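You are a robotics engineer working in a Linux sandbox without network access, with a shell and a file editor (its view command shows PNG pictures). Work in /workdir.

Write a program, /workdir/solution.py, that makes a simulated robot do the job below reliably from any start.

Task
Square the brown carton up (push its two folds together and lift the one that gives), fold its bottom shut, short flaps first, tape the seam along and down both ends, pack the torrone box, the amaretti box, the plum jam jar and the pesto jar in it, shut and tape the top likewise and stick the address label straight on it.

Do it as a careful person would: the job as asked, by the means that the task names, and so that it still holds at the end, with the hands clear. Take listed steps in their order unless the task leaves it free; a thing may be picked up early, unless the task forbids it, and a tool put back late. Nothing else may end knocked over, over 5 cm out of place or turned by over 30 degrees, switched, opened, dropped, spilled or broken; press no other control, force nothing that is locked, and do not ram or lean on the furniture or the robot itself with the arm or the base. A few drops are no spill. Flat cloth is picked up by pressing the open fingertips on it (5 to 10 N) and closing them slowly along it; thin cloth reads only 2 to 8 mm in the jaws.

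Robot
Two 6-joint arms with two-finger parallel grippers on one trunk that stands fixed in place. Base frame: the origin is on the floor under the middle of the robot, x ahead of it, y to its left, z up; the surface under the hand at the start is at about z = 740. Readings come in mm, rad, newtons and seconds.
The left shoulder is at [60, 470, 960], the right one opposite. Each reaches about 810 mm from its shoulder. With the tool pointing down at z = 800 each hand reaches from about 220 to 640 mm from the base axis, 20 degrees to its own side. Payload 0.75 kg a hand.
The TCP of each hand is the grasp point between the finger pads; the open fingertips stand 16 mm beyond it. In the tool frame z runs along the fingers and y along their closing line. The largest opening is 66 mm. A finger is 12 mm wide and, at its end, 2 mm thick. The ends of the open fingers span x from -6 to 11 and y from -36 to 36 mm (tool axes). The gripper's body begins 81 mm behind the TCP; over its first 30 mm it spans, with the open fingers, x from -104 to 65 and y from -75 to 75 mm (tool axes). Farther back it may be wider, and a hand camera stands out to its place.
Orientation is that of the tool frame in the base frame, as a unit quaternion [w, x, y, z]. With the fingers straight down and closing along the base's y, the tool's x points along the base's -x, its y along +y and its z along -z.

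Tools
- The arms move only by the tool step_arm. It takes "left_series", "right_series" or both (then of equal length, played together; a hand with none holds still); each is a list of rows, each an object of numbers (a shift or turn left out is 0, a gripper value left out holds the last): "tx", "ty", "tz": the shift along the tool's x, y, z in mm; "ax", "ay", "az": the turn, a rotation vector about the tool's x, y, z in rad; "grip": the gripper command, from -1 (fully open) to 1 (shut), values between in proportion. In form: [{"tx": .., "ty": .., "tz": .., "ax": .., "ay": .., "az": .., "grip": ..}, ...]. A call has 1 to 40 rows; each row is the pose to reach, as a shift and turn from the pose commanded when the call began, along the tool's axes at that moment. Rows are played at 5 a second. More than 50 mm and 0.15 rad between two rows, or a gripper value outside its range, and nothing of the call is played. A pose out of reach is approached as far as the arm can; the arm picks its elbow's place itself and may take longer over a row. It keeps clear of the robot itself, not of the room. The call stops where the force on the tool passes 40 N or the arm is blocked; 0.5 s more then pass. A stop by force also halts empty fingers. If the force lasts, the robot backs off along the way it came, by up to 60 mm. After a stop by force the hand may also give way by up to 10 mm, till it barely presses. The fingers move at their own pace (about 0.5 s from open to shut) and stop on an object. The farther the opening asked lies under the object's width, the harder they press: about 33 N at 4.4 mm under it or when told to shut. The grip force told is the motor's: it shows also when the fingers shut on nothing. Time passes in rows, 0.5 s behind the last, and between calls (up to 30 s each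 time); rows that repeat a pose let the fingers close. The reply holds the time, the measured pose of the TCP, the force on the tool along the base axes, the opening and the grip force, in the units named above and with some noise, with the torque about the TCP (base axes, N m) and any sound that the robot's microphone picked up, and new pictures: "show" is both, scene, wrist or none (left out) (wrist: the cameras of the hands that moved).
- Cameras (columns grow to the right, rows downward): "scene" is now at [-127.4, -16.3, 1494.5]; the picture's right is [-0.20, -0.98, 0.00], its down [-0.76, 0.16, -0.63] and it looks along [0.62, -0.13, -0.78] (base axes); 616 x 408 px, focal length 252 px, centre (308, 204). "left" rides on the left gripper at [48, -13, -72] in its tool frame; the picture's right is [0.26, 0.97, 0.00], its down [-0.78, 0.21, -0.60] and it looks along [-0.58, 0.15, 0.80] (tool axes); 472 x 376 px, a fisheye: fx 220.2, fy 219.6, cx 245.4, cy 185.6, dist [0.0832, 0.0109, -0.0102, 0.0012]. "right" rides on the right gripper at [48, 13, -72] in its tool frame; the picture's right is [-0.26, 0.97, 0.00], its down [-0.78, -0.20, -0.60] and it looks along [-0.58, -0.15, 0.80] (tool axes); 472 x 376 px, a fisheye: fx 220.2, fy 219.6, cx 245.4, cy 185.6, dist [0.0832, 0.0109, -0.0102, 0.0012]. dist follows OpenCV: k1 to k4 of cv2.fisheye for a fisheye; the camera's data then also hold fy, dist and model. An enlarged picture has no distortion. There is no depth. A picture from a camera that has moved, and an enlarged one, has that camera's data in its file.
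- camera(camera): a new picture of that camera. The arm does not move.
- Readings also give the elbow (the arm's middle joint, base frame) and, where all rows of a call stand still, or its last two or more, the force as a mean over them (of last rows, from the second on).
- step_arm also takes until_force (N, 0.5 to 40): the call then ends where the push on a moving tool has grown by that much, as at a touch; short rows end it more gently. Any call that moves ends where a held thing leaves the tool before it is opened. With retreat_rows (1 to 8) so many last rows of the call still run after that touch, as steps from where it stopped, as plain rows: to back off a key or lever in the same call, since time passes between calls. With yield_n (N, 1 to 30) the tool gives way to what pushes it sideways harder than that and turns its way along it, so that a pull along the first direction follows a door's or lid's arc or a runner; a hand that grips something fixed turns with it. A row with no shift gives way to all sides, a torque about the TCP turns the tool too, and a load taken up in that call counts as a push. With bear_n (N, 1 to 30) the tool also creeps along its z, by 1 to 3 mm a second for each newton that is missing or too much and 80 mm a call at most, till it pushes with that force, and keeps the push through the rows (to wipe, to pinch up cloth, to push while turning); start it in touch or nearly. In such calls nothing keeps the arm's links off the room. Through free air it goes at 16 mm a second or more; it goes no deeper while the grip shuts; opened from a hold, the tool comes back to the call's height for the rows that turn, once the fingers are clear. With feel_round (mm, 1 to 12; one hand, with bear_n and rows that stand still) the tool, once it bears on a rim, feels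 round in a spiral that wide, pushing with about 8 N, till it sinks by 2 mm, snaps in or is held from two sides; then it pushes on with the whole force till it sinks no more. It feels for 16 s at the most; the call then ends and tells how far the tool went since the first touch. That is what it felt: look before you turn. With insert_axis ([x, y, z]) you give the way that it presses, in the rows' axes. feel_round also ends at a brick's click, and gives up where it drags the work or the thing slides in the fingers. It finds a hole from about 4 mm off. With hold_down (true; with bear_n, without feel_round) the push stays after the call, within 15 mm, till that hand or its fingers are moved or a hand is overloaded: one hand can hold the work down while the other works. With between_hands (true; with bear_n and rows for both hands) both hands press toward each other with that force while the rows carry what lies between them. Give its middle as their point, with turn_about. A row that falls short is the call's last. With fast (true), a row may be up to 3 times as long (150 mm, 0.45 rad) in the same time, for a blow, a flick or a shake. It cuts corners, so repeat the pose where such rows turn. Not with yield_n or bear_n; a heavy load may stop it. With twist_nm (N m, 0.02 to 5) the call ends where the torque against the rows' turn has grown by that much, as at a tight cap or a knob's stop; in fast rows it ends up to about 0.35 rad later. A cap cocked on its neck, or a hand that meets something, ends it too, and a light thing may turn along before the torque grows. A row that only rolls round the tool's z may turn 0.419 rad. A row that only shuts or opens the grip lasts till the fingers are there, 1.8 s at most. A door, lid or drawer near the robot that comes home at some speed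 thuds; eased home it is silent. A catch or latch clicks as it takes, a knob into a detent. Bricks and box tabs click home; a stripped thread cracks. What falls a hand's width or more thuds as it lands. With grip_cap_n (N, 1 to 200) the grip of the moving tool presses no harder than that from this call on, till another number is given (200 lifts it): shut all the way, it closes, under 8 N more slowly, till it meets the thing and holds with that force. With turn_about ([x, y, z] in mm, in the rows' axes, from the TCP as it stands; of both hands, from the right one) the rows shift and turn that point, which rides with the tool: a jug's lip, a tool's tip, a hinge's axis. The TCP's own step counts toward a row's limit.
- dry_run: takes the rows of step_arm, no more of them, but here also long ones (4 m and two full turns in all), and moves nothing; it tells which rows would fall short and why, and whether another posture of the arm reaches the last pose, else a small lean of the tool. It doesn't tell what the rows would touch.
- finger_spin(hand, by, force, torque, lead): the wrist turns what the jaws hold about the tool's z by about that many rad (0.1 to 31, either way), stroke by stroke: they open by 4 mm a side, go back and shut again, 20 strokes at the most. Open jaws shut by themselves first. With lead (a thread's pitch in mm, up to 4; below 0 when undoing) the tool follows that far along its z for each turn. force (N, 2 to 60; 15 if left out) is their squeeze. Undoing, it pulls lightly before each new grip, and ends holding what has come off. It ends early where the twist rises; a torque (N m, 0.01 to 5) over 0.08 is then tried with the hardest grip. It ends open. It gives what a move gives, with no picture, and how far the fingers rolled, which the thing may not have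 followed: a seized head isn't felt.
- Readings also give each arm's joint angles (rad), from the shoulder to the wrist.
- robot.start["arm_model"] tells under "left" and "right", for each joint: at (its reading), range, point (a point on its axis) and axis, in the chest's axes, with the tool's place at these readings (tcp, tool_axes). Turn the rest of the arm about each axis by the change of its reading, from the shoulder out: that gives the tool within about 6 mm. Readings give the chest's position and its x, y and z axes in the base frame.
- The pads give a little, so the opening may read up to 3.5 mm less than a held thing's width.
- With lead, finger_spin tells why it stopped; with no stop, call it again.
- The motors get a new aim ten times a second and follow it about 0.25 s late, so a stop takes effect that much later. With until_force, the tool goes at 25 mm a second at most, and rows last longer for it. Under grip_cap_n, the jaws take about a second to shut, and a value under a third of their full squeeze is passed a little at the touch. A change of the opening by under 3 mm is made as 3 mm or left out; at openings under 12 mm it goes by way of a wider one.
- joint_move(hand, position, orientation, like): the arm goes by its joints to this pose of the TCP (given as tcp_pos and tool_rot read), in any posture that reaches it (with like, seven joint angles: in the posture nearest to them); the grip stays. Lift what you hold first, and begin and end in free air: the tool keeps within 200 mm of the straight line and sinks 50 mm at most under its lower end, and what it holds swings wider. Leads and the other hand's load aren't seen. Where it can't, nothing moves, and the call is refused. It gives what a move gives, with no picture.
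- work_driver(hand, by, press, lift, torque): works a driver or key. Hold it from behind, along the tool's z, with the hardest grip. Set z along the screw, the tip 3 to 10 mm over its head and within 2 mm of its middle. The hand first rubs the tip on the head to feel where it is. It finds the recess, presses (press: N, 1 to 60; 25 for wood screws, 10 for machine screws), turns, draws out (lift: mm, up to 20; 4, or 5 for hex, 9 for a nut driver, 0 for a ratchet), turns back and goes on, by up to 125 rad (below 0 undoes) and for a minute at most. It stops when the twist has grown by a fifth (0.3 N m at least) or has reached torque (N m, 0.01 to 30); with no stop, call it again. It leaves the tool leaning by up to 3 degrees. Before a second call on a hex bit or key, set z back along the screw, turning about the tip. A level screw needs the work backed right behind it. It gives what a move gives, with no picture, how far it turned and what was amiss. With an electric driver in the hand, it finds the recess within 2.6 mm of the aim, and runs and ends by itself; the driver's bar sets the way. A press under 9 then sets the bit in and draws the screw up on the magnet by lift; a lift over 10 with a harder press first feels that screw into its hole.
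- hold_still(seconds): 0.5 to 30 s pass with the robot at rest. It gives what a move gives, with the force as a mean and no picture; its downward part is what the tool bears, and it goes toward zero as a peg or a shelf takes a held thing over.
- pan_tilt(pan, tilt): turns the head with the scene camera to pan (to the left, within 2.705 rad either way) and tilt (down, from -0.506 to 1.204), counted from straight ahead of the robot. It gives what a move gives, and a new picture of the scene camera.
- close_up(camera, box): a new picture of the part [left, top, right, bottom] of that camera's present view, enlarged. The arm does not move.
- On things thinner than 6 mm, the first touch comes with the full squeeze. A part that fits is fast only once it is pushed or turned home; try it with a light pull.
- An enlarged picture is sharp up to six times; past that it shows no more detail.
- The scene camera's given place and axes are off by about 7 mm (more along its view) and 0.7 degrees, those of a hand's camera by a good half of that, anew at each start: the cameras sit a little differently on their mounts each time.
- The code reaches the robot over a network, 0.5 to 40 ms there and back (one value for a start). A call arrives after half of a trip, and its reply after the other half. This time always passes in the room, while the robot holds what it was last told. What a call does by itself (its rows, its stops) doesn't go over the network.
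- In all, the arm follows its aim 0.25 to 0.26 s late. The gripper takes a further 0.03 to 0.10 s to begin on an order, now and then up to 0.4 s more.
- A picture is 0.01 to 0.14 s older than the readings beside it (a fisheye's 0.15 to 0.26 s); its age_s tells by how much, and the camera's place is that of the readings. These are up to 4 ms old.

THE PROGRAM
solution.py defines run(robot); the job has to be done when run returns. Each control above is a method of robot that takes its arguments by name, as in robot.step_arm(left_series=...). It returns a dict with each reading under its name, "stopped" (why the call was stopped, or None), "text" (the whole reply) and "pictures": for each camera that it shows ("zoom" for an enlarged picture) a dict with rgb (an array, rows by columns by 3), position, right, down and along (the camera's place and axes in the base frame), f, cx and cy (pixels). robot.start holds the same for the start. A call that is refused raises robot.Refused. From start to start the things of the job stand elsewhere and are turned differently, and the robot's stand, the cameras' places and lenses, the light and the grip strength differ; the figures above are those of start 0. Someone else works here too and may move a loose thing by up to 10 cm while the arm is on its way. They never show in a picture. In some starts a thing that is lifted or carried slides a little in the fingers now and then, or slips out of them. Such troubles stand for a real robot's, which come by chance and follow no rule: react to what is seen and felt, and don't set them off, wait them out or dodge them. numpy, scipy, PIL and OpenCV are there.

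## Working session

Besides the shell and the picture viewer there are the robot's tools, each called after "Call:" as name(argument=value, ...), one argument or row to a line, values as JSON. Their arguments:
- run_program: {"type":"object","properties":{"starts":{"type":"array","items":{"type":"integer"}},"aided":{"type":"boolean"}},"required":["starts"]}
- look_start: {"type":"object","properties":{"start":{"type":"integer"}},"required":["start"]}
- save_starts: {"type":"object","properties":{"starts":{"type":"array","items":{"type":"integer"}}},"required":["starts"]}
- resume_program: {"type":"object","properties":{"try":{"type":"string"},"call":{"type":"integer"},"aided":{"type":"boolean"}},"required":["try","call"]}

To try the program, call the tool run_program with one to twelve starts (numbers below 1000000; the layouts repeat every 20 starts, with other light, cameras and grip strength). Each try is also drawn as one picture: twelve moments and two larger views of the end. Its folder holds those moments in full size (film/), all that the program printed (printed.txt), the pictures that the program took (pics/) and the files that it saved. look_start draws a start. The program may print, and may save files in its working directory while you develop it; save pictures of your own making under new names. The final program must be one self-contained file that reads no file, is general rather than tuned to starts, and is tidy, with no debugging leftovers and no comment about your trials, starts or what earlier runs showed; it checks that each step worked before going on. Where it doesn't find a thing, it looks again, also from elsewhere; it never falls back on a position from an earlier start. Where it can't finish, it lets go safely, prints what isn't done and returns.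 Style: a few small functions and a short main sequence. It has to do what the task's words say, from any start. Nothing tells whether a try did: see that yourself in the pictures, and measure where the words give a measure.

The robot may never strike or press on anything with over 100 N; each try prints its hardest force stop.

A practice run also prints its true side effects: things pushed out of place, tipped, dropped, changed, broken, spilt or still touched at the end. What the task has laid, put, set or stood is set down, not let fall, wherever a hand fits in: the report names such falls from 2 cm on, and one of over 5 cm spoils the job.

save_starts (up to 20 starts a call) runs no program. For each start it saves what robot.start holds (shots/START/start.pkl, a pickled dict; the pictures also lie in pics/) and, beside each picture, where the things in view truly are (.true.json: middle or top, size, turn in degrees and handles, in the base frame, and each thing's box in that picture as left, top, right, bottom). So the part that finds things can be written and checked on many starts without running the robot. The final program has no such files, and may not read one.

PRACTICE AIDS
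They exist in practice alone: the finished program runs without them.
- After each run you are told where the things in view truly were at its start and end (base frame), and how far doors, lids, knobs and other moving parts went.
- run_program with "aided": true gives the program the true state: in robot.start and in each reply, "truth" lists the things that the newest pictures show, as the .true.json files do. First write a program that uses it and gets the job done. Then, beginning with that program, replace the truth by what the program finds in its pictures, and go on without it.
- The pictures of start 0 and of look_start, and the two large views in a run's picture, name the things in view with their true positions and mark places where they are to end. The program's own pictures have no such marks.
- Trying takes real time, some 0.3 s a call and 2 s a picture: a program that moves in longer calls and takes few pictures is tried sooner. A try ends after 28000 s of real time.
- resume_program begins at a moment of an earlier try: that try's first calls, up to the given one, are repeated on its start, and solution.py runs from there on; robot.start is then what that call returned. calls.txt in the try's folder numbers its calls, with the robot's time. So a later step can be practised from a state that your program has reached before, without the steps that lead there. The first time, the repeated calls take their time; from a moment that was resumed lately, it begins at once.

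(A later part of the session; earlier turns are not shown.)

Call:
run_program(
  starts=[100,103,104,106,109,110,112,114,116,117,118,119],
)

```text
start 100: the program ran to its end; ended at 1202 s after 874 calls; force stops 0; side effects: none; picture: runs/092_start100/film.png
truly, at the start (base frame, mm): brown carton middle [357.0, -122.0, 742.0], turned -78.0 degrees; torrone box middle [370.0, 230.0, 755.0], turned 90.0 degrees; brown carton inside top [309.0, -133.0, 823.0], turned -78.0 degrees; amaretti box middle [451.0, 140.0, 758.0], turned 88.0 degrees; plum jam jar middle [285.0, 119.0, 770.0], turned -88.0 degrees; pesto jar middle [268.0, 240.0, 770.0], turned -101.0 degrees; address label middle [580.0, 196.0, 815.0], turned -70.0 degrees; brown carton left wall middle [350.0, -88.0, 748.0], turned to 2.0 degrees (shut 90.0, open 0.0); brown carton left bottom flap middle [260.0, -107.0, 748.0], turned to 0.0 degrees (shut 90.0, open 0.0); brown carton front bottom flap middle [263.0, -143.0, 742.0], turned to 0.0 degrees (shut 90.0, open 0.0); brown carton left top flap middle [440.0, -68.0, 748.0], turned to 0.0 degrees (shut 90.0, open 0.0); brown carton front top flap middle [451.0, -101.0, 742.0], turned to 0.0 degrees (shut 90.0, open 0.0); brown carton back wall middle [392.0, -278.0, 751.0], turned to 178.0 degrees (shut 90.0, open 0.0); brown carton back bottom flap middle [297.0, -299.0, 751.0], turned to 0.0 degrees (shut 90.0, open 0.0); brown carton back top flap middle [486.0, -258.0, 751.0], turned to 0.0 degrees (shut 90.0, open 0.0); label feeder middle [604.0, 205.0, 777.0], turned -70.0 degrees
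truly, at the end (base frame, mm): brown carton middle [412.0, -151.0, 797.0], turned -58.0 degrees; address label middle [381.0, -180.0, 855.0], turned -148.0 degrees; brown carton right top flap middle [384.0, -262.0, 848.0], turned to 92.3 degrees (shut 90.0, open 0.0); brown carton right wall middle [408.0, -296.0, 797.0], turned to 87.6 degrees (shut 90.0, open 0.0); red tape gun middle [503.0, -446.0, 769.0], turned 16.0 degrees; brown carton back top flap middle [312.0, -222.0, 853.0], turned to 90.2 degrees (shut 90.0, open 0.0); brown carton front top flap middle [378.0, -172.0, 853.0], turned to 90.3 degrees (shut 90.0, open 0.0); brown carton back wall middle [278.0, -244.0, 797.0], turned to 92.4 degrees (shut 90.0, open 0.0); brown carton left top flap middle [305.0, -132.0, 849.0], turned to 90.0 degrees (shut 90.0, open 0.0); label feeder middle [604.0, 205.0, 777.0], turned -70.0 degrees
truly, parts that move: brown carton left wall turns from 90 (shut) to 0 (open) degrees: 2 at the start, 2 to 135 on the way, 87.6 at the end; brown carton left bottom flap turns from 90 (shut) to 0 (open) degrees: 0 at the start, 0 to 164.6 on the way, 89.7 at the end; brown carton front bottom flap turns from 90 (shut) to 0 (open) degrees: 0 at the start, 0 to 90.5 on the way, 90 at the end; brown carton left top flap turns from 90 (shut) to 0 (open) degrees: 0 at the start, -109 to 143.7 on the way, 90 at the end; brown carton front top flap turns from 90 (shut) to 0 (open) degrees: 0 at the start, -106 to 90.3 on the way, 90.3 at the end; brown carton back wall turns from 90 (shut) to 0 (open) degrees: 178 at the start, 45 to 178 on the way, 92.4 at the end; brown carton back bottom flap turns from 90 (shut) to 0 (open) degrees: 0 at the start, 0 to 90.5 on the way,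 90 at the end; brown carton back top flap turns from 90 (shut) to 0 (open) degrees: 0 at the start, -103.8 to 90.3 on the way, 90.2 at the end
The carton is packed, taped and labelled.

start 103: the program ran to its end; ended at 1197 s after 896 calls; force stops 0; side effects: none; picture: runs/092_start103/film.png
truly, at the start (base frame, mm): brown carton middle [383.0, -190.0, 742.0], turned -107.0 degrees; torrone box middle [313.0, 33.0, 755.0], turned 51.0 degrees; brown carton inside top [336.0, -176.0, 823.0], turned -107.0 degrees; amaretti box middle [447.0, 56.0, 758.0], turned -80.0 degrees; plum jam jar middle [270.0, 156.0, 770.0], turned 31.0 degrees; pesto jar middle [434.0, 205.0, 770.0], turned 59.0 degrees; address label middle [558.0, 45.0, 815.0], turned -97.0 degrees; brown carton back wall middle [337.0, -343.0, 751.0], turned to 178.0 degrees (shut 90.0, open 0.0); brown carton back top flap middle [429.0, -371.0, 751.0], turned to 0.0 degrees (shut 90.0, open 0.0); brown carton left wall middle [393.0, -156.0, 748.0], turned to 2.0 degrees (shut 90.0, open 0.0); brown carton front top flap middle [475.0, -218.0, 742.0], turned to 0.0 degrees (shut 90.0, open 0.0); brown carton left top flap middle [482.0, -183.0, 748.0], turned to 0.0 degrees (shut 90.0, open 0.0); label feeder middle [584.0, 42.0, 777.0], turned -97.0 degrees; brown carton back bottom flap middle [244.0, -315.0, 751.0], turned to 0.0 degrees (shut 90.0, open 0.0); brown carton front bottom flap middle [291.0, -162.0, 742.0], turned to 0.0 degrees (shut 90.0, open 0.0); brown carton left bottom flap middle [305.0, -130.0, 748.0], turned to 0.0 degrees (shut 90.0, open 0.0)
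truly, at the end (base frame, mm): brown carton middle [404.0, -150.0, 797.0], turned -58.0 degrees; address label middle [372.0, -176.0, 855.0], turned -148.0 degrees; brown carton right top flap middle [376.0, -261.0, 848.0], turned to 92.3 degrees (shut 90.0, open 0.0); red tape gun middle [445.0, -544.0, 769.0], turned -3.0 degrees; brown carton right wall middle [399.0, -295.0, 797.0], turned to 87.6 degrees (shut 90.0, open 0.0); brown carton back top flap middle [304.0, -220.0, 853.0], turned to 90.3 degrees (shut 90.0, open 0.0); brown carton front top flap middle [370.0, -171.0, 853.0], turned to 90.3 degrees (shut 90.0, open 0.0); brown carton back wall middle [269.0, -242.0, 797.0], turned to 92.4 degrees (shut 90.0, open 0.0); brown carton left top flap middle [298.0, -130.0, 849.0], turned to 90.0 degrees (shut 90.0, open 0.0)
truly, parts that move: brown carton back wall turns from 90 (shut) to 0 (open) degrees: 178 at the start, 45 to 178 on the way, 92.4 at the end; brown carton back top flap turns from 90 (shut) to 0 (open) degrees: 0 at the start, -103.9 to 90.3 on the way, 90.3 at the end; brown carton left wall turns from 90 (shut) to 0 (open) degrees: 2 at the start, 2 to 135 on the way, 87.6 at the end; brown carton front top flap turns from 90 (shut) to 0 (open) degrees: 0 at the start, -107 to 90.3 on the way, 90.3 at the end; brown carton left top flap turns from 90 (shut) to 0 (open) degrees: 0 at the start, -107.8 to 143.8 on the way, 90 at the end; brown carton back bottom flap turns from 90 (shut) to 0 (open) degrees: 0 at the start, -0.7 to 90.6 on the way, 90 at the end; brown carton front bottom flap turns from 90 (shut) to 0 (open) degrees: 0 at the start, -0.9 to 90.5 on the way, 90 at the end; brown carton left bottom flap turns from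 90 (shut) to 0 (open) degrees: 0 at the start, 0 to 165.4 on the way, 89.7 at the end
The carton is packed, taped and labelled.

start 104: the program ran to its end; ended at 1180 s after 871 calls; force stops 0; side effects: none; picture: runs/092_start104/film.png
truly, at the start (base frame, mm): torrone box middle [310.0, 145.0, 755.0], turned -89.0 degrees; brown carton inside top [295.0, -70.0, 823.0], turned -90.0 degrees; amaretti box middle [393.0, 140.0, 758.0], turned -89.0 degrees; plum jam jar middle [227.0, 105.0, 770.0], turned -90.0 degrees; pesto jar middle [364.0, 256.0, 770.0], turned -9.0 degrees; address label middle [505.0, 140.0, 815.0], turned -90.0 degrees; brown carton back wall middle [345.0, -230.0, 751.0], turned to 178.0 degrees (shut 90.0, open 0.0); brown carton left wall middle [345.0, -35.0, 748.0], turned to 2.0 degrees (shut 90.0, open 0.0); brown carton back bottom flap middle [249.0, -230.0, 751.0], turned to 0.0 degrees (shut 90.0, open 0.0); brown carton front bottom flap middle [249.0, -70.0, 742.0], turned to 0.0 degrees (shut 90.0, open 0.0); brown carton left bottom flap middle [253.0, -35.0, 748.0], turned to 0.0 degrees (shut 90.0, open 0.0); brown carton back top flap middle [441.0, -230.0, 751.0], turned to 0.0 degrees (shut 90.0, open 0.0); brown carton front top flap middle [441.0, -70.0, 742.0], turned to 0.0 degrees (shut 90.0, open 0.0); brown carton left top flap middle [437.0, -35.0, 748.0], turned to 0.0 degrees (shut 90.0, open 0.0); label feeder middle [531.0, 140.0, 777.0], turned -90.0 degrees; red tape gun middle [369.0, -446.0, 769.0], turned 10.0 degrees
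truly, at the end (base frame, mm): brown carton middle [408.0, -151.0, 797.0], turned -58.0 degrees; address label middle [380.0, -183.0, 855.0], turned -148.0 degrees; red tape gun middle [371.0, -447.0, 769.0], turned 9.0 degrees; brown carton right top flap middle [380.0, -263.0, 848.0], turned to 92.2 degrees (shut 90.0, open 0.0); brown carton right wall middle [403.0, -296.0, 797.0], turned to 87.7 degrees (shut 90.0, open 0.0); brown carton back top flap middle [308.0, -222.0, 853.0], turned to 90.2 degrees (shut 90.0, open 0.0); brown carton front top flap middle [374.0, -173.0, 853.0], turned to 90.3 degrees (shut 90.0, open 0.0); brown carton back wall middle [273.0, -244.0, 797.0], turned to 92.3 degrees (shut 90.0, open 0.0); brown carton left top flap middle [301.0, -133.0, 849.0], turned to 90.0 degrees (shut 90.0, open 0.0); label feeder middle [531.0, 140.0, 777.0], turned -90.0 degrees
truly, parts that move: brown carton back wall turns from 90 (shut) to 0 (open) degrees: 178 at the start, 45 to 178 on the way, 92.3 at the end; brown carton left wall turns from 90 (shut) to 0 (open) degrees: 2 at the start, 2 to 135 on the way, 87.7 at the end; brown carton back bottom flap turns from 90 (shut) to 0 (open) degrees: 0 at the start, -0.7 to 90.6 on the way, 90 at the end; brown carton front bottom flap turns from 90 (shut) to 0 (open) degrees: 0 at the start, -0.7 to 90.5 on the way, 90 at the end; brown carton left bottom flap turns from 90 (shut) to 0 (open) degrees: 0 at the start, 0 to 161.9 on the way, 89.7 at the end; brown carton back top flap turns from 90 (shut) to 0 (open) degrees: 0 at the start, -103.5 to 90.3 on the way, 90.2 at the end; brown carton front top flap turns from 90 (shut) to 0 (open) degrees: 0 at the start, -107.1 to 90.3 on the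 way, 90.3 at the end; brown carton left top flap turns from 90 (shut) to 0 (open) degrees: 0 at the start, -107.3 to 143.6 on the way, 90 at the end
The carton is packed, taped and labelled.

start 106: the program ran to its end; ended at 1182 s after 861 calls; force stops 0; side effects: none; picture: runs/092_start106/film.png
truly, at the start (base frame, mm): brown carton middle [372.0, -134.0, 742.0], turned -99.0 degrees; torrone box middle [317.0, 86.0, 755.0], turned -98.0 degrees; brown carton inside top [323.0, -126.0, 823.0], turned -99.0 degrees; amaretti box middle [368.0, 255.0, 758.0], turned 61.0 degrees; plum jam jar middle [399.0, 83.0, 770.0], turned -1.0 degrees; pesto jar middle [232.0, 165.0, 770.0], turned -177.0 degrees; address label middle [506.0, 173.0, 815.0], turned -90.0 degrees; brown carton left bottom flap middle [286.0, -85.0, 748.0], turned to 0.0 degrees (shut 90.0, open 0.0); brown carton left wall middle [377.0, -99.0, 748.0], turned to 2.0 degrees (shut 90.0, open 0.0); brown carton front bottom flap middle [277.0, -119.0, 742.0], turned to 0.0 degrees (shut 90.0, open 0.0); brown carton back wall middle [348.0, -292.0, 751.0], turned to 178.0 degrees (shut 90.0, open 0.0); brown carton back bottom flap middle [253.0, -277.0, 751.0], turned to 0.0 degrees (shut 90.0, open 0.0); brown carton left top flap middle [469.0, -113.0, 748.0], turned to 0.0 degrees (shut 90.0, open 0.0); brown carton front top flap middle [467.0, -148.0, 742.0], turned to 0.0 degrees (shut 90.0, open 0.0); brown carton back top flap middle [443.0, -306.0, 751.0], turned to 0.0 degrees (shut 90.0, open 0.0); leaflet middle [625.0, -162.0, 873.0], turned -95.0 degrees
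truly, at the end (base frame, mm): brown carton middle [408.0, -153.0, 797.0], turned -56.0 degrees; address label middle [380.0, -184.0, 855.0], turned -146.0 degrees; brown carton right top flap middle [384.0, -265.0, 848.0], turned to 92.2 degrees (shut 90.0, open 0.0); red tape gun middle [448.0, -498.0, 769.0], turned 6.0 degrees; brown carton right wall middle [408.0, -298.0, 797.0], turned to 87.6 degrees (shut 90.0, open 0.0); brown carton back top flap middle [310.0, -227.0, 853.0], turned to 90.2 degrees (shut 90.0, open 0.0); brown carton back wall middle [276.0, -250.0, 797.0], turned to 92.4 degrees (shut 90.0, open 0.0); brown carton front top flap middle [374.0, -176.0, 853.0], turned to 90.3 degrees (shut 90.0, open 0.0); brown carton left top flap middle [301.0, -137.0, 849.0], turned to 90.0 degrees (shut 90.0, open 0.0); label feeder middle [532.0, 173.0, 777.0], turned -90.0 degrees; leaflet middle [632.0, -160.0, 873.0], turned -95.0 degrees
truly, parts that move: brown carton left bottom flap turns from 90 (shut) to 0 (open) degrees: 0 at the start, 0 to 161 on the way, 89.7 at the end; brown carton left wall turns from 90 (shut) to 0 (open) degrees: 2 at the start, 2 to 135 on the way, 87.6 at the end; brown carton front bottom flap turns from 90 (shut) to 0 (open) degrees: 0 at the start, 0 to 90.5 on the way, 90 at the end; brown carton back wall turns from 90 (shut) to 0 (open) degrees: 178 at the start, 45 to 178 on the way, 92.4 at the end; brown carton back bottom flap turns from 90 (shut) to 0 (open) degrees: 0 at the start, 0 to 90.6 on the way, 90 at the end; brown carton left top flap turns from 90 (shut) to 0 (open) degrees: 0 at the start, -110.2 to 143.6 on the way, 90 at the end; brown carton front top flap turns from 90 (shut) to 0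 (open) degrees: 0 at the start, -105.7 to 90.3 on the way, 90.3 at the end; brown carton back top flap turns from 90 (shut) to 0 (open) degrees: 0 at the start, -104.3 to 90.4 on the way, 90.2 at the end
The carton is packed, taped and labelled.

start 109: the program ran to its end; ended at 1087 s after 801 calls; force stops 0; side effects: none; picture: runs/092_start109/film.png
truly, at the start (base frame, mm): brown carton middle [459.0, -55.0, 742.0], turned -91.0 degrees; torrone box middle [362.0, 163.0, 755.0], turned -100.0 degrees; brown carton inside top [409.0, -54.0, 823.0], turned -91.0 degrees; amaretti box middle [469.0, 149.0, 758.0], turned -90.0 degrees; plum jam jar middle [280.0, 98.0, 770.0], turned 72.0 degrees; pesto jar middle [277.0, 253.0, 770.0], turned -102.0 degrees; address label middle [601.0, 145.0, 815.0], turned -63.0 degrees; brown carton front bottom flap middle [362.0, -54.0, 742.0], turned to 0.0 degrees (shut 90.0, open 0.0); brown carton left bottom flap middle [367.0, -19.0, 748.0], turned to 0.0 degrees (shut 90.0, open 0.0); brown carton back bottom flap middle [360.0, -213.0, 751.0], turned to 0.0 degrees (shut 90.0, open 0.0); brown carton left wall middle [459.0, -20.0, 748.0], turned to 2.0 degrees (shut 90.0, open 0.0); brown carton back wall middle [456.0, -215.0, 751.0], turned to 178.0 degrees (shut 90.0, open 0.0); brown carton left top flap middle [552.0, -22.0, 748.0], turned to 0.0 degrees (shut 90.0, open 0.0); brown carton front top flap middle [555.0, -57.0, 742.0], turned to 0.0 degrees (shut 90.0, open 0.0); brown carton back top flap middle [552.0, -217.0, 751.0], turned to 0.0 degrees (shut 90.0, open 0.0); label feeder middle [624.0, 157.0, 777.0], turned -63.0 degrees
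truly, at the end (base frame, mm): brown carton middle [404.0, -159.0, 797.0], turned -57.0 degrees; torrone box middle [383.0, -277.0, 762.0], turned -146.0 degrees; amaretti box middle [293.0, -136.0, 765.0], turned 33.0 degrees; plum jam jar middle [371.0, -188.0, 773.0], turned 104.0 degrees; pesto jar middle [313.0, -229.0, 773.0], turned -66.0 degrees; address label middle [601.0, 145.0, 815.0], turned -63.0 degrees; brown carton right top flap middle [377.0, -271.0, 848.0], turned to 92.3 degrees (shut 90.0, open 0.0); red tape gun middle [455.0, -535.0, 768.0], turned -20.0 degrees; brown carton right wall middle [401.0, -304.0, 797.0], turned to 87.6 degrees (shut 90.0, open 0.0); brown carton back top flap middle [296.0, -237.0, 880.0], turned to 48.3 degrees (shut 90.0, open 0.0); brown carton front top flap middle [379.0, -175.0, 881.0], turned to 46.9 degrees (shut 90.0, open 0.0); brown carton back wall middle [270.0, -253.0, 797.0], turned to 92.4 degrees (shut 90.0, open 0.0); brown carton left top flap middle [297.0, -141.0, 850.0], turned to 88.7 degrees (shut 90.0, open 0.0)
truly, parts that move: brown carton front bottom flap turns from 90 (shut) to 0 (open) degrees: 0 at the start, 0 to 90.5 on the way, 90 at the end; brown carton left bottom flap turns from 90 (shut) to 0 (open) degrees: 0 at the start, 0 to 161.7 on the way, 89.7 at the end; brown carton back bottom flap turns from 90 (shut) to 0 (open) degrees: 0 at the start, 0 to 90.5 on the way, 90 at the end; brown carton left wall turns from 90 (shut) to 0 (open) degrees: 2 at the start, 2 to 135 on the way, 87.6 at the end; brown carton back wall turns from 90 (shut) to 0 (open) degrees: 178 at the start, 45 to 178 on the way, 92.4 at the end; brown carton left top flap turns from 90 (shut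) to 0 (open) degrees: 0 at the start, -112.8 to 143.8 on the way, 88.7 at the end; brown carton front top flap turns from 90 (shut) to 0 (open) degrees: 0 at the start, -106.1 to 90.3 on the way, 46.9 at the end; brown carton back top flap turns from 90 (shut) to 0 (open) degrees: 0 at the start, -103.5 to 90.3 on the way, 48.3 at the end
Stopped, as the tape gun cannot be turned over. Not done: tape the top; stick the label on; see that it lies straight; put the tape gun back.

start 110: the program ran to its end; ended at 1192 s after 869 calls; force stops 0; side effects: none; picture: runs/092_start110/film.png
truly, at the start (base frame, mm): brown carton middle [345.0, -155.0, 742.0], turned -71.0 degrees; torrone box middle [410.0, 77.0, 755.0], turned -87.0 degrees; brown carton inside top [298.0, -171.0, 823.0], turned -71.0 degrees; amaretti box middle [430.0, 256.0, 758.0], turned 142.0 degrees; plum jam jar middle [287.0, 43.0, 770.0], turned -85.0 degrees; pesto jar middle [267.0, 129.0, 770.0], turned -108.0 degrees; address label middle [580.0, 117.0, 815.0], turned -76.0 degrees; brown carton left wall middle [334.0, -121.0, 748.0], turned to 2.0 degrees (shut 90.0, open 0.0); brown carton left bottom flap middle [246.0, -151.0, 748.0], turned to 0.0 degrees (shut 90.0, open 0.0); brown carton left top flap middle [421.0, -92.0, 748.0], turned to 0.0 degrees (shut 90.0, open 0.0); brown carton front bottom flap middle [253.0, -185.0, 742.0], turned to 0.0 degrees (shut 90.0, open 0.0); brown carton front top flap middle [436.0, -124.0, 742.0], turned to 0.0 degrees (shut 90.0, open 0.0); label feeder middle [605.0, 123.0, 777.0], turned -76.0 degrees; brown carton back wall middle [396.0, -306.0, 751.0], turned to 178.0 degrees (shut 90.0, open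 0.0); brown carton back bottom flap middle [304.0, -337.0, 751.0], turned to 0.0 degrees (shut 90.0, open 0.0); brown carton back top flap middle [487.0, -276.0, 751.0], turned to 0.0 degrees (shut 90.0, open 0.0)
truly, at the end (base frame, mm): brown carton middle [410.0, -152.0, 797.0], turned -59.0 degrees; address label middle [379.0, -177.0, 855.0], turned -149.0 degrees; brown carton right top flap middle [380.0, -263.0, 848.0], turned to 92.2 degrees (shut 90.0, open 0.0); red tape gun middle [459.0, -512.0, 769.0], turned 15.0 degrees; brown carton right wall middle [402.0, -297.0, 797.0], turned to 87.7 degrees (shut 90.0, open 0.0); brown carton back top flap middle [308.0, -221.0, 853.0], turned to 90.2 degrees (shut 90.0, open 0.0); brown carton front top flap middle [375.0, -173.0, 853.0], turned to 90.3 degrees (shut 90.0, open 0.0); brown carton back wall middle [274.0, -243.0, 797.0], turned to 92.3 degrees (shut 90.0, open 0.0); brown carton left top flap middle [304.0, -132.0, 849.0], turned to 90.0 degrees (shut 90.0, open 0.0)
truly, parts that move: brown carton left wall turns from 90 (shut) to 0 (open) degrees: 2 at the start, 2 to 135 on the way, 87.7 at the end; brown carton left bottom flap turns from 90 (shut) to 0 (open) degrees: 0 at the start, 0 to 162.8 on the way, 89.7 at the end; brown carton left top flap turns from 90 (shut) to 0 (open) degrees: 0 at the start, -108.9 to 143.7 on the way, 90 at the end; brown carton front bottom flap turns from 90 (shut) to 0 (open) degrees: 0 at the start, 0 to 90.5 on the way, 90 at the end; brown carton front top flap turns from 90 (shut) to 0 (open) degrees: 0 at the start, -104 to 90.3 on the way, 90.3 at the end; brown carton back wall turns from 90 (shut) to 0 (open) degrees: 178 at the start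, 45 to 178 on the way, 92.3 at the end; brown carton back bottom flap turns from 90 (shut) to 0 (open) degrees: 0 at the start, 0 to 90.5 on the way, 90 at the end; brown carton back top flap turns from 90 (shut) to 0 (open) degrees: 0 at the start, -103.6 to 90.4 on the way, 90.2 at the end
The carton is packed, taped and labelled.

start 112: the program ran to its end; ended at 1226 s after 887 calls; force stops 0; side effects: none; picture: runs/092_start112/film.png
truly, at the start (base frame, mm): brown carton middle [422.0, -136.0, 742.0], turned -68.0 degrees; torrone box middle [420.0, 95.0, 755.0], turned -84.0 degrees; brown carton inside top [376.0, -154.0, 823.0], turned -68.0 degrees; amaretti box middle [507.0, 107.0, 758.0], turned -74.0 degrees; plum jam jar middle [306.0, 66.0, 770.0], turned -82.0 degrees; pesto jar middle [366.0, 247.0, 770.0], turned -75.0 degrees; address label middle [626.0, 69.0, 815.0], turned -89.0 degrees; brown carton front bottom flap middle [333.0, -172.0, 742.0], turned to 0.0 degrees (shut 90.0, open 0.0); brown carton left bottom flap middle [323.0, -138.0, 748.0], turned to 0.0 degrees (shut 90.0, open 0.0); brown carton back bottom flap middle [393.0, -320.0, 751.0], turned to 0.0 degrees (shut 90.0, open 0.0); brown carton left wall middle [409.0, -103.0, 748.0], turned to 2.0 degrees (shut 90.0, open 0.0); brown carton back wall middle [483.0, -284.0, 751.0], turned to 178.0 degrees (shut 90.0, open 0.0); brown carton front top flap middle [511.0, -99.0, 742.0], turned to 0.0 degrees (shut 90.0, open 0.0); brown carton left top flap middle [494.0, -68.0, 748.0], turned to 0.0 degrees (shut 90.0, open 0.0); brown carton back top flap middle [572.0, -247.0, 751.0], turned to 0.0 degrees (shut 90.0, open 0.0); red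 tape gun middle [447.0, -508.0, 769.0], turned 16.0 degrees
truly, at the end (base frame, mm): brown carton middle [437.0, -148.0, 797.0], turned -56.0 degrees; address label middle [407.0, -171.0, 855.0], turned -147.0 degrees; red tape gun middle [448.0, -509.0, 769.0], turned 15.0 degrees; brown carton right top flap middle [411.0, -260.0, 848.0], turned to 92.2 degrees (shut 90.0, open 0.0); brown carton right wall middle [435.0, -293.0, 797.0], turned to 87.7 degrees (shut 90.0, open 0.0); brown carton back top flap middle [338.0, -221.0, 853.0], turned to 90.3 degrees (shut 90.0, open 0.0); brown carton back wall middle [304.0, -243.0, 797.0], turned to 92.3 degrees (shut 90.0, open 0.0); brown carton front top flap middle [403.0, -170.0, 853.0], turned to 90.3 degrees (shut 90.0, open 0.0); brown carton left top flap middle [329.0, -131.0, 849.0], turned to 90.0 degrees (shut 90.0, open 0.0)
truly, parts that move: brown carton front bottom flap turns from 90 (shut) to 0 (open) degrees: 0 at the start, 0 to 90.5 on the way, 90 at the end; brown carton left bottom flap turns from 90 (shut) to 0 (open) degrees: 0 at the start, 0 to 162.5 on the way, 89.7 at the end; brown carton back bottom flap turns from 90 (shut) to 0 (open) degrees: 0 at the start, 0 to 90.5 on the way, 90 at the end; brown carton left wall turns from 90 (shut) to 0 (open) degrees: 2 at the start, 2 to 135 on the way, 87.7 at the end; brown carton back wall turns from 90 (shut) to 0 (open) degrees: 178 at the start, 45 to 178 on the way, 92.3 at the end; brown carton front top flap turns from 90 (shut) to 0 (open) degrees: 0 at the start, -103.9 to 90.3 on the way, 90.3 at the end; brown carton left top flap turns from 90 (shut) to 0 (open) degrees: 0 at the start, -110.5 to 143.7 on the way,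 90 at the end; brown carton back top flap turns from 90 (shut) to 0 (open) degrees: 0 at the start, -109.3 to 90.4 on the way, 90.3 at the end
The carton is packed, taped and labelled.

start 114: the program ran to its end; ended at 597 s after 460 calls; force stops 0; side effects: none; picture: runs/092_start114/film.png
truly, at the start (base frame, mm): brown carton middle [395.0, -20.0, 742.0], turned -90.0 degrees; torrone box middle [360.0, 195.0, 755.0], turned -89.0 degrees; brown carton inside top [345.0, -20.0, 823.0], turned -90.0 degrees; amaretti box middle [443.0, 190.0, 758.0], turned -89.0 degrees; plum jam jar middle [271.0, 140.0, 770.0], turned -75.0 degrees; pesto jar middle [370.0, 320.0, 770.0], turned 120.0 degrees; address label middle [555.0, 190.0, 815.0], turned -90.0 degrees; brown carton back bottom flap middle [299.0, -180.0, 751.0], turned to 0.0 degrees (shut 90.0, open 0.0); brown carton front bottom flap middle [299.0, -20.0, 742.0], turned to 0.0 degrees (shut 90.0, open 0.0); brown carton back wall middle [395.0, -180.0, 751.0], turned to 178.0 degrees (shut 90.0, open 0.0); brown carton left bottom flap middle [303.0, 15.0, 748.0], turned to 0.0 degrees (shut 90.0, open 0.0); brown carton left wall middle [395.0, 15.0, 748.0], turned to 2.0 degrees (shut 90.0, open 0.0); brown carton back top flap middle [491.0, -180.0, 751.0], turned to 0.0 degrees (shut 90.0, open 0.0); brown carton front top flap middle [491.0, -20.0, 742.0], turned to 0.0 degrees (shut 90.0, open 0.0); brown carton left top flap middle [487.0, 15.0, 748.0], turned to 0.0 degrees (shut 90.0, open 0.0); label feeder middle [581.0, 190.0, 777.0], turned -90.0 degrees
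truly, at the end (base frame, mm): brown carton middle [258.0, 18.0, 876.0], turned -88.0 degrees; torrone box middle [592.0, 456.0, 755.0], turned -1.0 degrees; brown carton inside top [340.0, 21.0, 926.0], turned -88.0 degrees; amaretti box middle [285.0, 459.0, 758.0], turned 90.0 degrees; plum jam jar middle [470.0, 457.0, 770.0], turned -71.0 degrees; pesto jar middle [378.0, 456.0, 770.0], turned 120.0 degrees; address label middle [555.0, 190.0, 815.0], turned -90.0 degrees; red tape gun middle [454.0, -562.0, 769.0], turned 14.0 degrees; brown carton left wall middle [336.0, 136.0, 876.0], turned to 89.0 degrees (shut 90.0, open 0.0); brown carton left bottom flap middle [336.0, 96.0, 922.0], turned to 99.4 degrees (shut 90.0, open 0.0); brown carton right wall middle [344.0, -97.0, 876.0], turned to 89.0 degrees (shut 90.0, open 0.0); brown carton left top flap middle [336.0, 136.0, 784.0], turned to -0.0 degrees (shut 90.0, open 0.0); label feeder middle [581.0, 190.0, 777.0], turned -90.0 degrees; brown carton right bottom flap middle [343.0, -57.0, 920.0], turned to 101.3 degrees (shut 90.0, open 0.0)
truly, parts that move: brown carton back bottom flap turns from 90 (shut) to 0 (open) degrees: 0 at the start, 0 to 0 on the way, 0 at the end; brown carton front bottom flap turns from 90 (shut) to 0 (open) degrees: 0 at the start, 0 to 0 on the way, 0 at the end; brown carton back wall turns from 90 (shut) to 0 (open) degrees: 178 at the start, 45 to 178 on the way, 91 at the end; brown carton left bottom flap turns from 90 (shut) to 0 (open) degrees: 0 at the start, 0 to 162.7 on the way, 99.4 at the end; brown carton left wall turns from 90 (shut) to 0 (open) degrees: 2 at the start, 2 to 135 on the way, 89 at the end; brown carton back top flap turns from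 90 (shut) to 0 (open) degrees: 0 at the start, 0 to 1.4 on the way, 1 at the end; brown carton front top flap turns from 90 (shut) to 0 (open) degrees: 0 at the start, 0 to 1.1 on the way, 1.1 at the end; brown carton left top flap turns from 90 (shut) to 0 (open) degrees: 0 at the start, 0 to 0 on the way, -0 at the end
Stopped, as the flaps spring back. Not done: fold the short bottom flaps; fold the long bottom flaps; tape the bottom; turn the carton upright; spread the long top flaps; spread the short top flaps; pack the torrone box; push it to the right end; pack the amaretti box; push it to the left end; pack the plum jam jar; pack the pesto jar; fold the short top flaps; fold the long top flaps; tape the top; stick the label on; see that it lies straight; put the tape gun back.

start 116: the program ran to its end; ended at 188 s after 218 calls; force stops 0; side effects: none; picture: runs/092_start116/film.png
truly, at the start (base frame, mm): brown carton middle [302.0, -201.0, 742.0], turned -97.0 degrees; torrone box middle [310.0, 45.0, 755.0], turned -89.0 degrees; brown carton inside top [253.0, -195.0, 823.0], turned -97.0 degrees; amaretti box middle [407.0, 106.0, 758.0], turned 63.0 degrees; plum jam jar middle [231.0, 5.0, 770.0], turned -101.0 degrees; pesto jar middle [238.0, 104.0, 770.0], turned -76.0 degrees; address label middle [556.0, 41.0, 815.0], turned -79.0 degrees; brown carton back top flap middle [378.0, -371.0, 751.0], turned to 0.0 degrees (shut 90.0, open 0.0); brown carton back wall middle [282.0, -359.0, 751.0], turned to 178.0 degrees (shut 90.0, open 0.0); brown carton front top flap middle [398.0, -213.0, 742.0], turned to 0.0 degrees (shut 90.0, open 0.0); brown carton left top flap middle [398.0, -177.0, 748.0], turned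 to 0.0 degrees (shut 90.0, open 0.0); brown carton left wall middle [306.0, -166.0, 748.0], turned to 2.0 degrees (shut 90.0, open 0.0); brown carton back bottom flap middle [187.0, -347.0, 751.0], turned to 0.0 degrees (shut 90.0, open 0.0); red tape gun middle [390.0, -578.0, 769.0], turned 22.0 degrees; brown carton front bottom flap middle [206.0, -189.0, 742.0], turned to 0.0 degrees (shut 90.0, open 0.0); brown carton left bottom flap middle [215.0, -154.0, 748.0], turned to 0.0 degrees (shut 90.0, open 0.0)
truly, at the end (base frame, mm): brown carton middle [302.0, -201.0, 742.0], turned -97.0 degrees; torrone box middle [310.0, 45.0, 755.0], turned -89.0 degrees; brown carton inside top [253.0, -195.0, 823.0], turned -97.0 degrees; amaretti box middle [407.0, 106.0, 758.0], turned 63.0 degrees; plum jam jar middle [231.0, 5.0, 770.0], turned -101.0 degrees; pesto jar middle [238.0, 104.0, 770.0], turned -76.0 degrees; address label middle [556.0, 41.0, 815.0], turned -79.0 degrees; red tape gun middle [390.0, -578.0, 769.0], turned 22.0 degrees; brown carton back top flap middle [378.0, -371.0, 751.0], turned to 0.0 degrees (shut 90.0, open 0.0); brown carton back wall middle [282.0, -359.0, 751.0], turned to 178.0 degrees (shut 90.0, open 0.0); brown carton back bottom flap middle [187.0, -347.0, 751.0], turned to 0.0 degrees (shut 90.0, open 0.0); brown carton front top flap middle [398.0, -213.0, 742.0], turned to 0.0 degrees (shut 90.0, open 0.0); brown carton left top flap middle [398.0, -177.0, 748.0], turned to 0.0 degrees (shut 90.0, open 0.0); leaflet middle [716.0, -300.0, 873.0], turned -94.0 degrees; brown carton left wall middle [306.0, -166.0, 748.0], turned to 2.0 degrees (shut 90.0, open 0.0)
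truly, parts that move: brown carton back top flap turns from 90 (shut) to 0 (open) degrees: 0 at the start, 0 to 0 on the way, 0 at the end; brown carton back wall turns from 90 (shut) to 0 (open) degrees: 178 at the start, 178 to 178 on the way, 178 at the end; brown carton front top flap turns from 90 (shut) to 0 (open) degrees: 0 at the start, 0 to 0 on the way, 0 at the end; brown carton left top flap turns from 90 (shut) to 0 (open) degrees: 0 at the start, 0 to 0 on the way, 0 at the end; brown carton left wall turns from 90 (shut) to 0 (open) degrees: 2 at the start, 2 to 2 on the way, 2 at the end; brown carton back bottom flap turns from 90 (shut) to 0 (open) degrees: 0 at the start, 0 to 0 on the way, 0 at the end; brown carton front bottom flap turns from 90 (shut) to 0 (open) degrees: 0 at the start, 0 to 0 on the way, 0 at the end; brown carton left bottom flap turns from 90 (shut) to 0 (open) degrees: 0 at the start, 0 to 0 on the way, 0 at the end
Stopped, as the pesto jar is not to be seen. Not done: find the things; make room to work; slide the flat carton clear; square the carton up; stand it on its head; fold the short bottom flaps; fold the long bottom flaps; tape the bottom; turn the carton upright; spread the long top flaps; spread the short top flaps; pack the torrone box; push it to the right end; pack the amaretti box; push it to the left end; pack the plum jam jar; pack the pesto jar; fold the short top flaps; fold the long top flaps; tape the top; stick the label on; see that it lies straight; put the tape gun back.

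start 117: the program ran to its end; ended at 619 s after 498 calls; force stops 0; side effects: none; picture: runs/092_start117/film.png
truly, at the start (base frame, mm): brown carton middle [345.0, -170.0, 742.0], turned -90.0 degrees; torrone box middle [310.0, 45.0, 755.0], turned -89.0 degrees; brown carton inside top [295.0, -170.0, 823.0], turned -90.0 degrees; amaretti box middle [393.0, 40.0, 758.0], turned -89.0 degrees; plum jam jar middle [223.0, 106.0, 770.0], turned 140.0 degrees; pesto jar middle [308.0, 180.0, 770.0], turned 1.0 degrees; address label middle [505.0, 40.0, 815.0], turned -90.0 degrees; brown carton back wall middle [345.0, -330.0, 751.0], turned to 178.0 degrees (shut 90.0, open 0.0); brown carton back top flap middle [441.0, -330.0, 751.0], turned to 0.0 degrees (shut 90.0, open 0.0); brown carton left wall middle [345.0, -135.0, 748.0], turned to 2.0 degrees (shut 90.0, open 0.0); brown carton front top flap middle [441.0, -170.0, 742.0], turned to 0.0 degrees (shut 90.0, open 0.0); brown carton left top flap middle [437.0, -135.0, 748.0], turned to 0.0 degrees (shut 90.0, open 0.0); brown carton back bottom flap middle [249.0, -330.0, 751.0], turned to 0.0 degrees (shut 90.0, open 0.0); brown carton front bottom flap middle [249.0, -170.0, 742.0], turned to 0.0 degrees (shut 90.0, open 0.0); brown carton left bottom flap middle [253.0, -135.0, 748.0], turned to 0.0 degrees (shut 90.0, open 0.0); label feeder middle [531.0, 40.0, 777.0], turned -90.0 degrees
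truly, at the end (base frame, mm): brown carton middle [260.0, -240.0, 876.0], turned -57.0 degrees; torrone box middle [584.0, 397.0, 755.0], turned 0.0 degrees; amaretti box middle [340.0, 398.0, 758.0], turned 0.0 degrees; plum jam jar middle [461.0, 395.0, 770.0], turned 140.0 degrees; pesto jar middle [584.0, 307.0, 770.0], turned 1.0 degrees; address label middle [505.0, 40.0, 815.0], turned -90.0 degrees; brown carton right wall middle [394.0, -296.0, 876.0], turned to 87.6 degrees (shut 90.0, open 0.0); brown carton right bottom flap middle [374.0, -262.0, 920.0], turned to 101.7 degrees (shut 90.0, open 0.0); brown carton front bottom flap middle [287.0, -222.0, 956.0], turned to 53.4 degrees (shut 90.0, open 0.0); red tape gun middle [592.0, -441.0, 789.0], turned 145.0 degrees; brown carton back bottom flap middle [373.0, -174.0, 956.0], turned to 53.4 degrees (shut 90.0, open 0.0); brown carton right top flap middle [394.0, -296.0, 784.0], turned to 0.0 degrees (shut 90.0, open 0.0); brown carton back wall middle [401.0, -156.0, 876.0], turned to 92.4 degrees (shut 90.0, open 0.0); brown carton left bottom flap middle [288.0, -135.0, 924.0], turned to 96.5 degrees (shut 90.0, open 0.0); brown carton front top flap middle [260.0, -240.0, 780.0], turned to 0.3 degrees (shut 90.0, open 0.0); brown carton back top flap middle [401.0, -156.0, 780.0], turned to 0.4 degrees (shut 90.0, open 0.0)
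truly, parts that move: brown carton back wall turns from 90 (shut) to 0 (open) degrees: 178 at the start, 45 to 178 on the way, 92.4 at the end; brown carton back top flap turns from 90 (shut) to 0 (open) degrees: 0 at the start, -0.1 to 3 on the way, 0.4 at the end; brown carton left wall turns from 90 (shut) to 0 (open) degrees: 2 at the start, 2 to 135 on the way, 87.6 at the end; brown carton front top flap turns from 90 (shut) to 0 (open) degrees: 0 at the start, 0 to 1 on the way, 0.3 at the end; brown carton left top flap turns from 90 (shut) to 0 (open) degrees: 0 at the start, 0 to 0 on the way, -0 at the end; brown carton back bottom flap turns from 90 (shut) to 0 (open) degrees: 0 at the start, 0 to 90.6 on the way, 53.4 at the end; brown carton front bottom flap turns from 90 (shut) to 0 (open) degrees: 0 at the start, 0 to 90.4 on the way, 53.4 at the end; brown carton left bottom flap turns from 90 (shut) to 0 (open) degrees: 0 at the start, 0 to 158.6 on the way, 96.5 at the end
Stopped, as the tape gun is not to be seen. Not done: tape the bottom; turn the carton upright; spread the long top flaps; spread the short top flaps; pack the torrone box; push it to the right end; pack the amaretti box; push it to the left end; pack the plum jam jar; pack the pesto jar; fold the short top flaps; fold the long top flaps; tape the top; stick the label on; see that it lies straight; put the tape gun back.

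start 118: the program ran to its end; ended at 1212 s after 872 calls; force stops 0; side effects: none; picture: runs/092_start118/film.png
truly, at the start (base frame, mm): brown carton middle [390.0, -112.0, 742.0], turned -67.0 degrees; torrone box middle [409.0, 246.0, 755.0], turned -95.0 degrees; brown carton inside top [345.0, -131.0, 823.0], turned -67.0 degrees; amaretti box middle [524.0, 227.0, 758.0], turned -80.0 degrees; plum jam jar middle [527.0, 104.0, 770.0], turned 20.0 degrees; pesto jar middle [354.0, 94.0, 770.0], turned -74.0 degrees; address label middle [615.0, 177.0, 815.0], turned -96.0 degrees; brown carton left wall middle [377.0, -79.0, 748.0], turned to 2.0 degrees (shut 90.0, open 0.0); brown carton left bottom flap middle [292.0, -116.0, 748.0], turned to 0.0 degrees (shut 90.0, open 0.0); brown carton left top flap middle [462.0, -43.0, 748.0], turned to 0.0 degrees (shut 90.0, open 0.0); brown carton front bottom flap middle [302.0, -149.0, 742.0], turned to 0.0 degrees (shut 90.0, open 0.0); brown carton front top flap middle [479.0, -74.0, 742.0], turned to 0.0 degrees (shut 90.0, open 0.0); brown carton back bottom flap middle [364.0, -297.0, 751.0], turned to 0.0 degrees (shut 90.0, open 0.0); label feeder middle [641.0, 175.0, 777.0], turned -96.0 degrees; brown carton back wall middle [453.0, -259.0, 751.0], turned to 178.0 degrees (shut 90.0, open 0.0); brown carton back top flap middle [542.0, -221.0, 751.0], turned to 0.0 degrees (shut 90.0, open 0.0)
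truly, at the end (base frame, mm): brown carton middle [433.0, -150.0, 797.0], turned -58.0 degrees; address label middle [401.0, -176.0, 855.0], turned -148.0 degrees; brown carton right top flap middle [405.0, -262.0, 848.0], turned to 92.2 degrees (shut 90.0, open 0.0); brown carton right wall middle [428.0, -295.0, 797.0], turned to 87.7 degrees (shut 90.0, open 0.0); red tape gun middle [498.0, -439.0, 769.0], turned -2.0 degrees; brown carton back top flap middle [332.0, -221.0, 853.0], turned to 90.2 degrees (shut 90.0, open 0.0); brown carton back wall middle [298.0, -243.0, 797.0], turned to 92.3 degrees (shut 90.0, open 0.0); brown carton front top flap middle [398.0, -172.0, 853.0], turned to 90.3 degrees (shut 90.0, open 0.0); brown carton left top flap middle [326.0, -132.0, 849.0], turned to 90.0 degrees (shut 90.0, open 0.0)
truly, parts that move: brown carton left wall turns from 90 (shut) to 0 (open) degrees: 2 at the start, 2 to 135 on the way, 87.7 at the end; brown carton left bottom flap turns from 90 (shut) to 0 (open) degrees: 0 at the start, 0 to 167.4 on the way, 89.7 at the end; brown carton left top flap turns from 90 (shut) to 0 (open) degrees: 0 at the start, -110.9 to 143.5 on the way, 90 at the end; brown carton front bottom flap turns from 90 (shut) to 0 (open) degrees: 0 at the start, 0 to 90.6 on the way, 90 at the end; brown carton front top flap turns from 90 (shut) to 0 (open) degrees: 0 at the start, -105.2 to 90.3 on the way, 90.3 at the end; brown carton back bottom flap turns from 90 (shut) to 0 (open) degrees: 0 at the start, 0 to 90.5 on the way, 90 at the end; brown carton back wall turns from 90 (shut) to 0 (open) degrees: 178 at the start, 45 to 178 on the way, 92.3 at the end; brown carton back top flap turns from 90 (shut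) to 0 (open) degrees: 0 at the start, -108.6 to 90.4 on the way, 90.2 at the end
The carton is packed, taped and labelled.

start 119: the program ran to its end; ended at 846 s after 634 calls; force stops 1, the hardest at 48 N; side effects: none; picture: runs/092_start119/film.png
truly, at the start (base frame, mm): brown carton middle [386.0, -151.0, 742.0], turned -124.0 degrees; torrone box middle [296.0, 94.0, 755.0], turned -91.0 degrees; brown carton inside top [345.0, -124.0, 823.0], turned -124.0 degrees; amaretti box middle [393.0, 90.0, 758.0], turned -89.0 degrees; plum jam jar middle [262.0, 219.0, 770.0], turned -55.0 degrees; pesto jar middle [380.0, 220.0, 770.0], turned -88.0 degrees; address label middle [490.0, 82.0, 815.0], turned -77.0 degrees; brown carton left bottom flap middle [329.0, -71.0, 748.0], turned to 0.0 degrees (shut 90.0, open 0.0); brown carton front bottom flap middle [306.0, -98.0, 742.0], turned to 0.0 degrees (shut 90.0, open 0.0); brown carton left wall middle [405.0, -122.0, 748.0], turned to 2.0 degrees (shut 90.0, open 0.0); label feeder middle [515.0, 88.0, 777.0], turned -77.0 degrees; brown carton left top flap middle [482.0, -174.0, 748.0], turned to 0.0 degrees (shut 90.0, open 0.0); brown carton back bottom flap middle [217.0, -231.0, 751.0], turned to 0.0 degrees (shut 90.0, open 0.0); brown carton front top flap middle [466.0, -205.0, 742.0], turned to 0.0 degrees (shut 90.0, open 0.0); brown carton back wall middle [297.0, -284.0, 751.0], turned to 178.0 degrees (shut 90.0, open 0.0); brown carton back top flap middle [377.0, -338.0, 751.0], turned to 0.0 degrees (shut 90.0, open 0.0)
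truly, at the end (base frame, mm): brown carton middle [244.0, -2.0, 876.0], turned -83.0 degrees; torrone box middle [582.0, 452.0, 755.0], turned 0.0 degrees; brown carton inside top [325.0, 8.0, 926.0], turned -83.0 degrees; amaretti box middle [582.0, 362.0, 758.0], turned -1.0 degrees; plum jam jar middle [454.0, 437.0, 770.0], turned -55.0 degrees; pesto jar middle [364.0, 437.0, 770.0], turned -87.0 degrees; address label middle [490.0, 82.0, 815.0], turned -77.0 degrees; red tape gun middle [434.0, -604.0, 769.0], turned 15.0 degrees; brown carton left wall middle [310.0, 121.0, 876.0], turned to 87.6 degrees (shut 90.0, open 0.0); brown carton right wall middle [340.0, -111.0, 876.0], turned to 87.6 degrees (shut 90.0, open 0.0); brown carton left bottom flap middle [314.0, 81.0, 925.0], turned to 94.8 degrees (shut 90.0, open 0.0); brown carton right bottom flap middle [337.0, -71.0, 922.0], turned to 99.1 degrees (shut 90.0, open 0.0); brown carton left top flap middle [310.0, 120.0, 784.0], turned to 1.4 degrees (shut 90.0, open 0.0); brown carton right top flap middle [340.0, -110.0, 784.0], turned to 1.3 degrees (shut 90.0, open 0.0)
truly, parts that move: brown carton left bottom flap turns from 90 (shut) to 0 (open) degrees: 0 at the start, 0 to 161.1 on the way, 94.8 at the end; brown carton front bottom flap turns from 90 (shut) to 0 (open) degrees: 0 at the start, 0 to 90.5 on the way, 90.3 at the end; brown carton left wall turns from 90 (shut) to 0 (open) degrees: 2 at the start, 2 to 135 on the way, 87.6 at the end; brown carton left top flap turns from 90 (shut) to 0 (open) degrees: 0 at the start, 0 to 2 on the way, 1.4 at the end; brown carton back bottom flap turns from 90 (shut) to 0 (open) degrees: 0 at the start, 0 to 90.6 on the way, 90.5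 at the end; brown carton front top flap turns from 90 (shut) to 0 (open) degrees: 0 at the start, -3.8 to 2.2 on the way, -2.1 at the end; brown carton back wall turns from 90 (shut) to 0 (open) degrees: 178 at the start, 45 to 178 on the way, 92.4 at the end; brown carton back top flap turns from 90 (shut) to 0 (open) degrees: 0 at the start, -1.1 to 7.9 on the way, 1 at the end
Stopped, as a hand is held up. Not done: spread the long top flaps; spread the short top flaps; pack the torrone box; push it to the right end; pack the amaretti box; push it to the left end; pack the plum jam jar; pack the pesto jar; fold the short top flaps; fold the long top flaps; tape the top; stick the label on; see that it lies straight; put the tape gun back.
```

View /workdir/runs/092_start119/film.png

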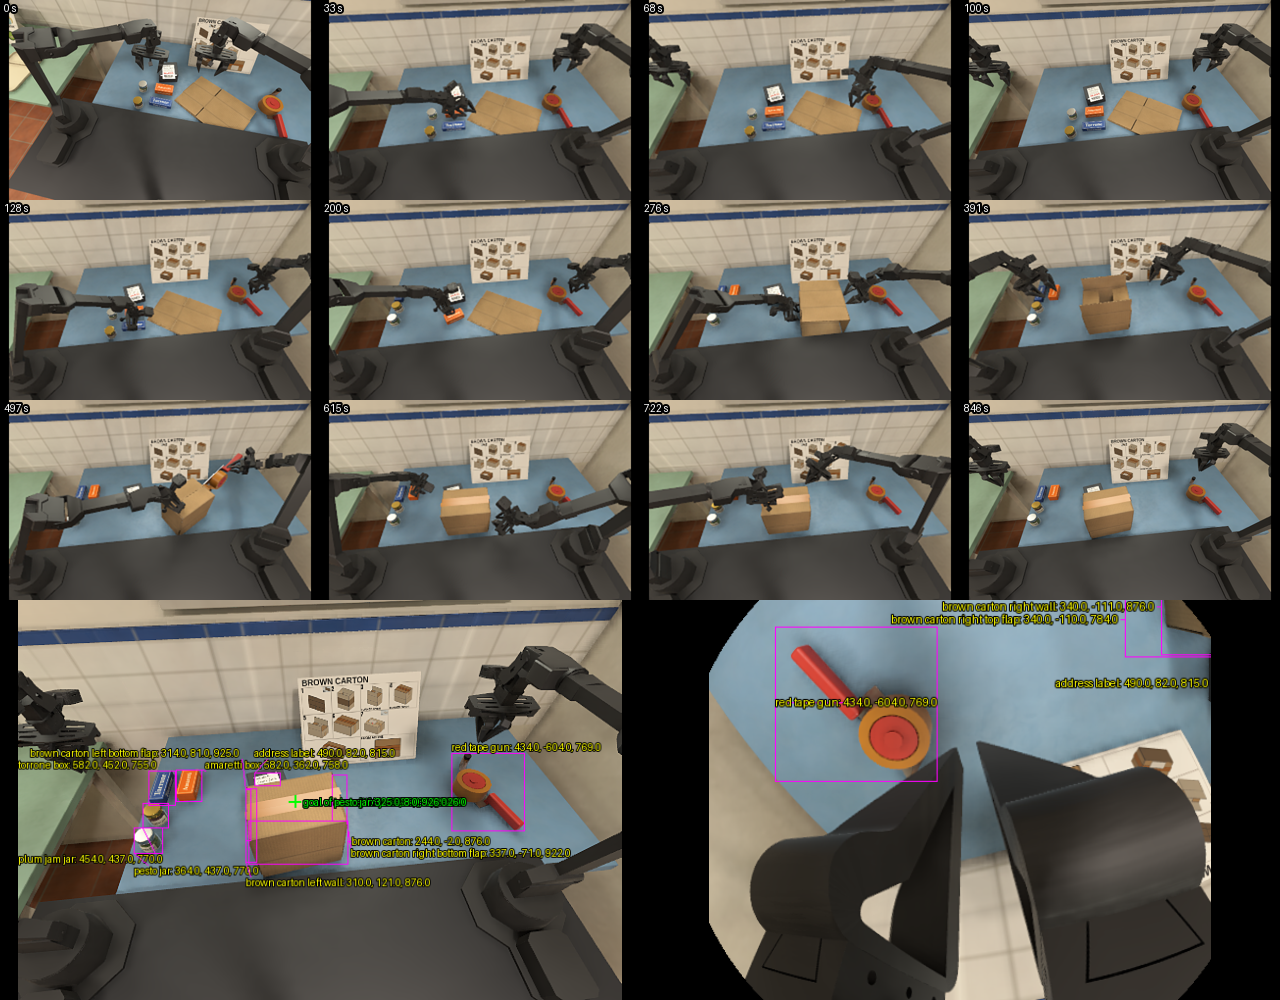

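```bash
cd /workdir; ls runs/092_start119; head -c 1500 runs/092_start119/calls.txt; echo; grep -n -i "stop" runs/092_start1*/calls.txt | cut -c1-200 | head -40
```

```text
calls.txt
film
film.png
pics
printed.txt
solution.py
1 1.7 s joint_move
2 3.5 s joint_move
3 4.7 s pan_tilt
4 4.8 s camera
5 5.2 s close_up
6 5.5 s camera
7 5.5 s close_up
8 5.6 s close_up
9 5.6 s close_up
10 8.5 s joint_move
11 9.5 s hold_still
12 9.6 s camera
13 11.5 s joint_move
14 12.5 s hold_still
15 12.5 s camera
16 14.6 s joint_move
17 15.6 s hold_still
18 15.6 s camera
19 17.1 s joint_move
20 18.6 s joint_move
21 19.6 s hold_still
22 19.6 s camera
23 21.2 s joint_move
24 22.8 s joint_move
25 23.8 s hold_still
26 23.8 s camera
27 25.4 s joint_move
28 26.9 s joint_move
29 28.0 s hold_still
30 28.0 s camera
31 30.2 s joint_move
32 31.2 s hold_still
33 31.2 s camera
34 33.3 s joint_move
35 34.3 s hold_still
36 34.3 s camera
37 36.2 s joint_move
38 37.2 s hold_still
39 37.2 s camera
40 39.2 s joint_move
41 40.2 s hold_still
42 40.2 s camera
43 42.3 s joint_move
44 43.3 s hold_still
45 43.3 s camera
46 45.0 s joint_move
47 46.0 s hold_still
48 46.1 s camera
49 48.6 s joint_move
50 50.6 s joint_move
51 52.3 s joint_move
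52 53.3 s hold_still
53 53.3 s camera
54 55.0 s joint_move
55 56.0 s hold_still
56 56.0 s camera
57 57.9 s joint_move
58 58.9 s hold_still
59 58.9 s camera
60 60.5 s joint_move
61 62.0 s joint_move
62 63.1 s hold_still
63 63.1 s camera
64 65.2 s joint_move
65 66.2 s hold_still
66 66.2 s camera
67 67.8 s joint_move
68 69.3 s joint_move
69 70.4 s hold_still
70 70.4 s camera
71 71.9 s joint_move
72 73.4 s joint_move
73 74.4 s hold_still
74 74.4 s camera
75 75.9 s joint_move
76 76.9 s hold_still
77 76.9 s camera
78
```

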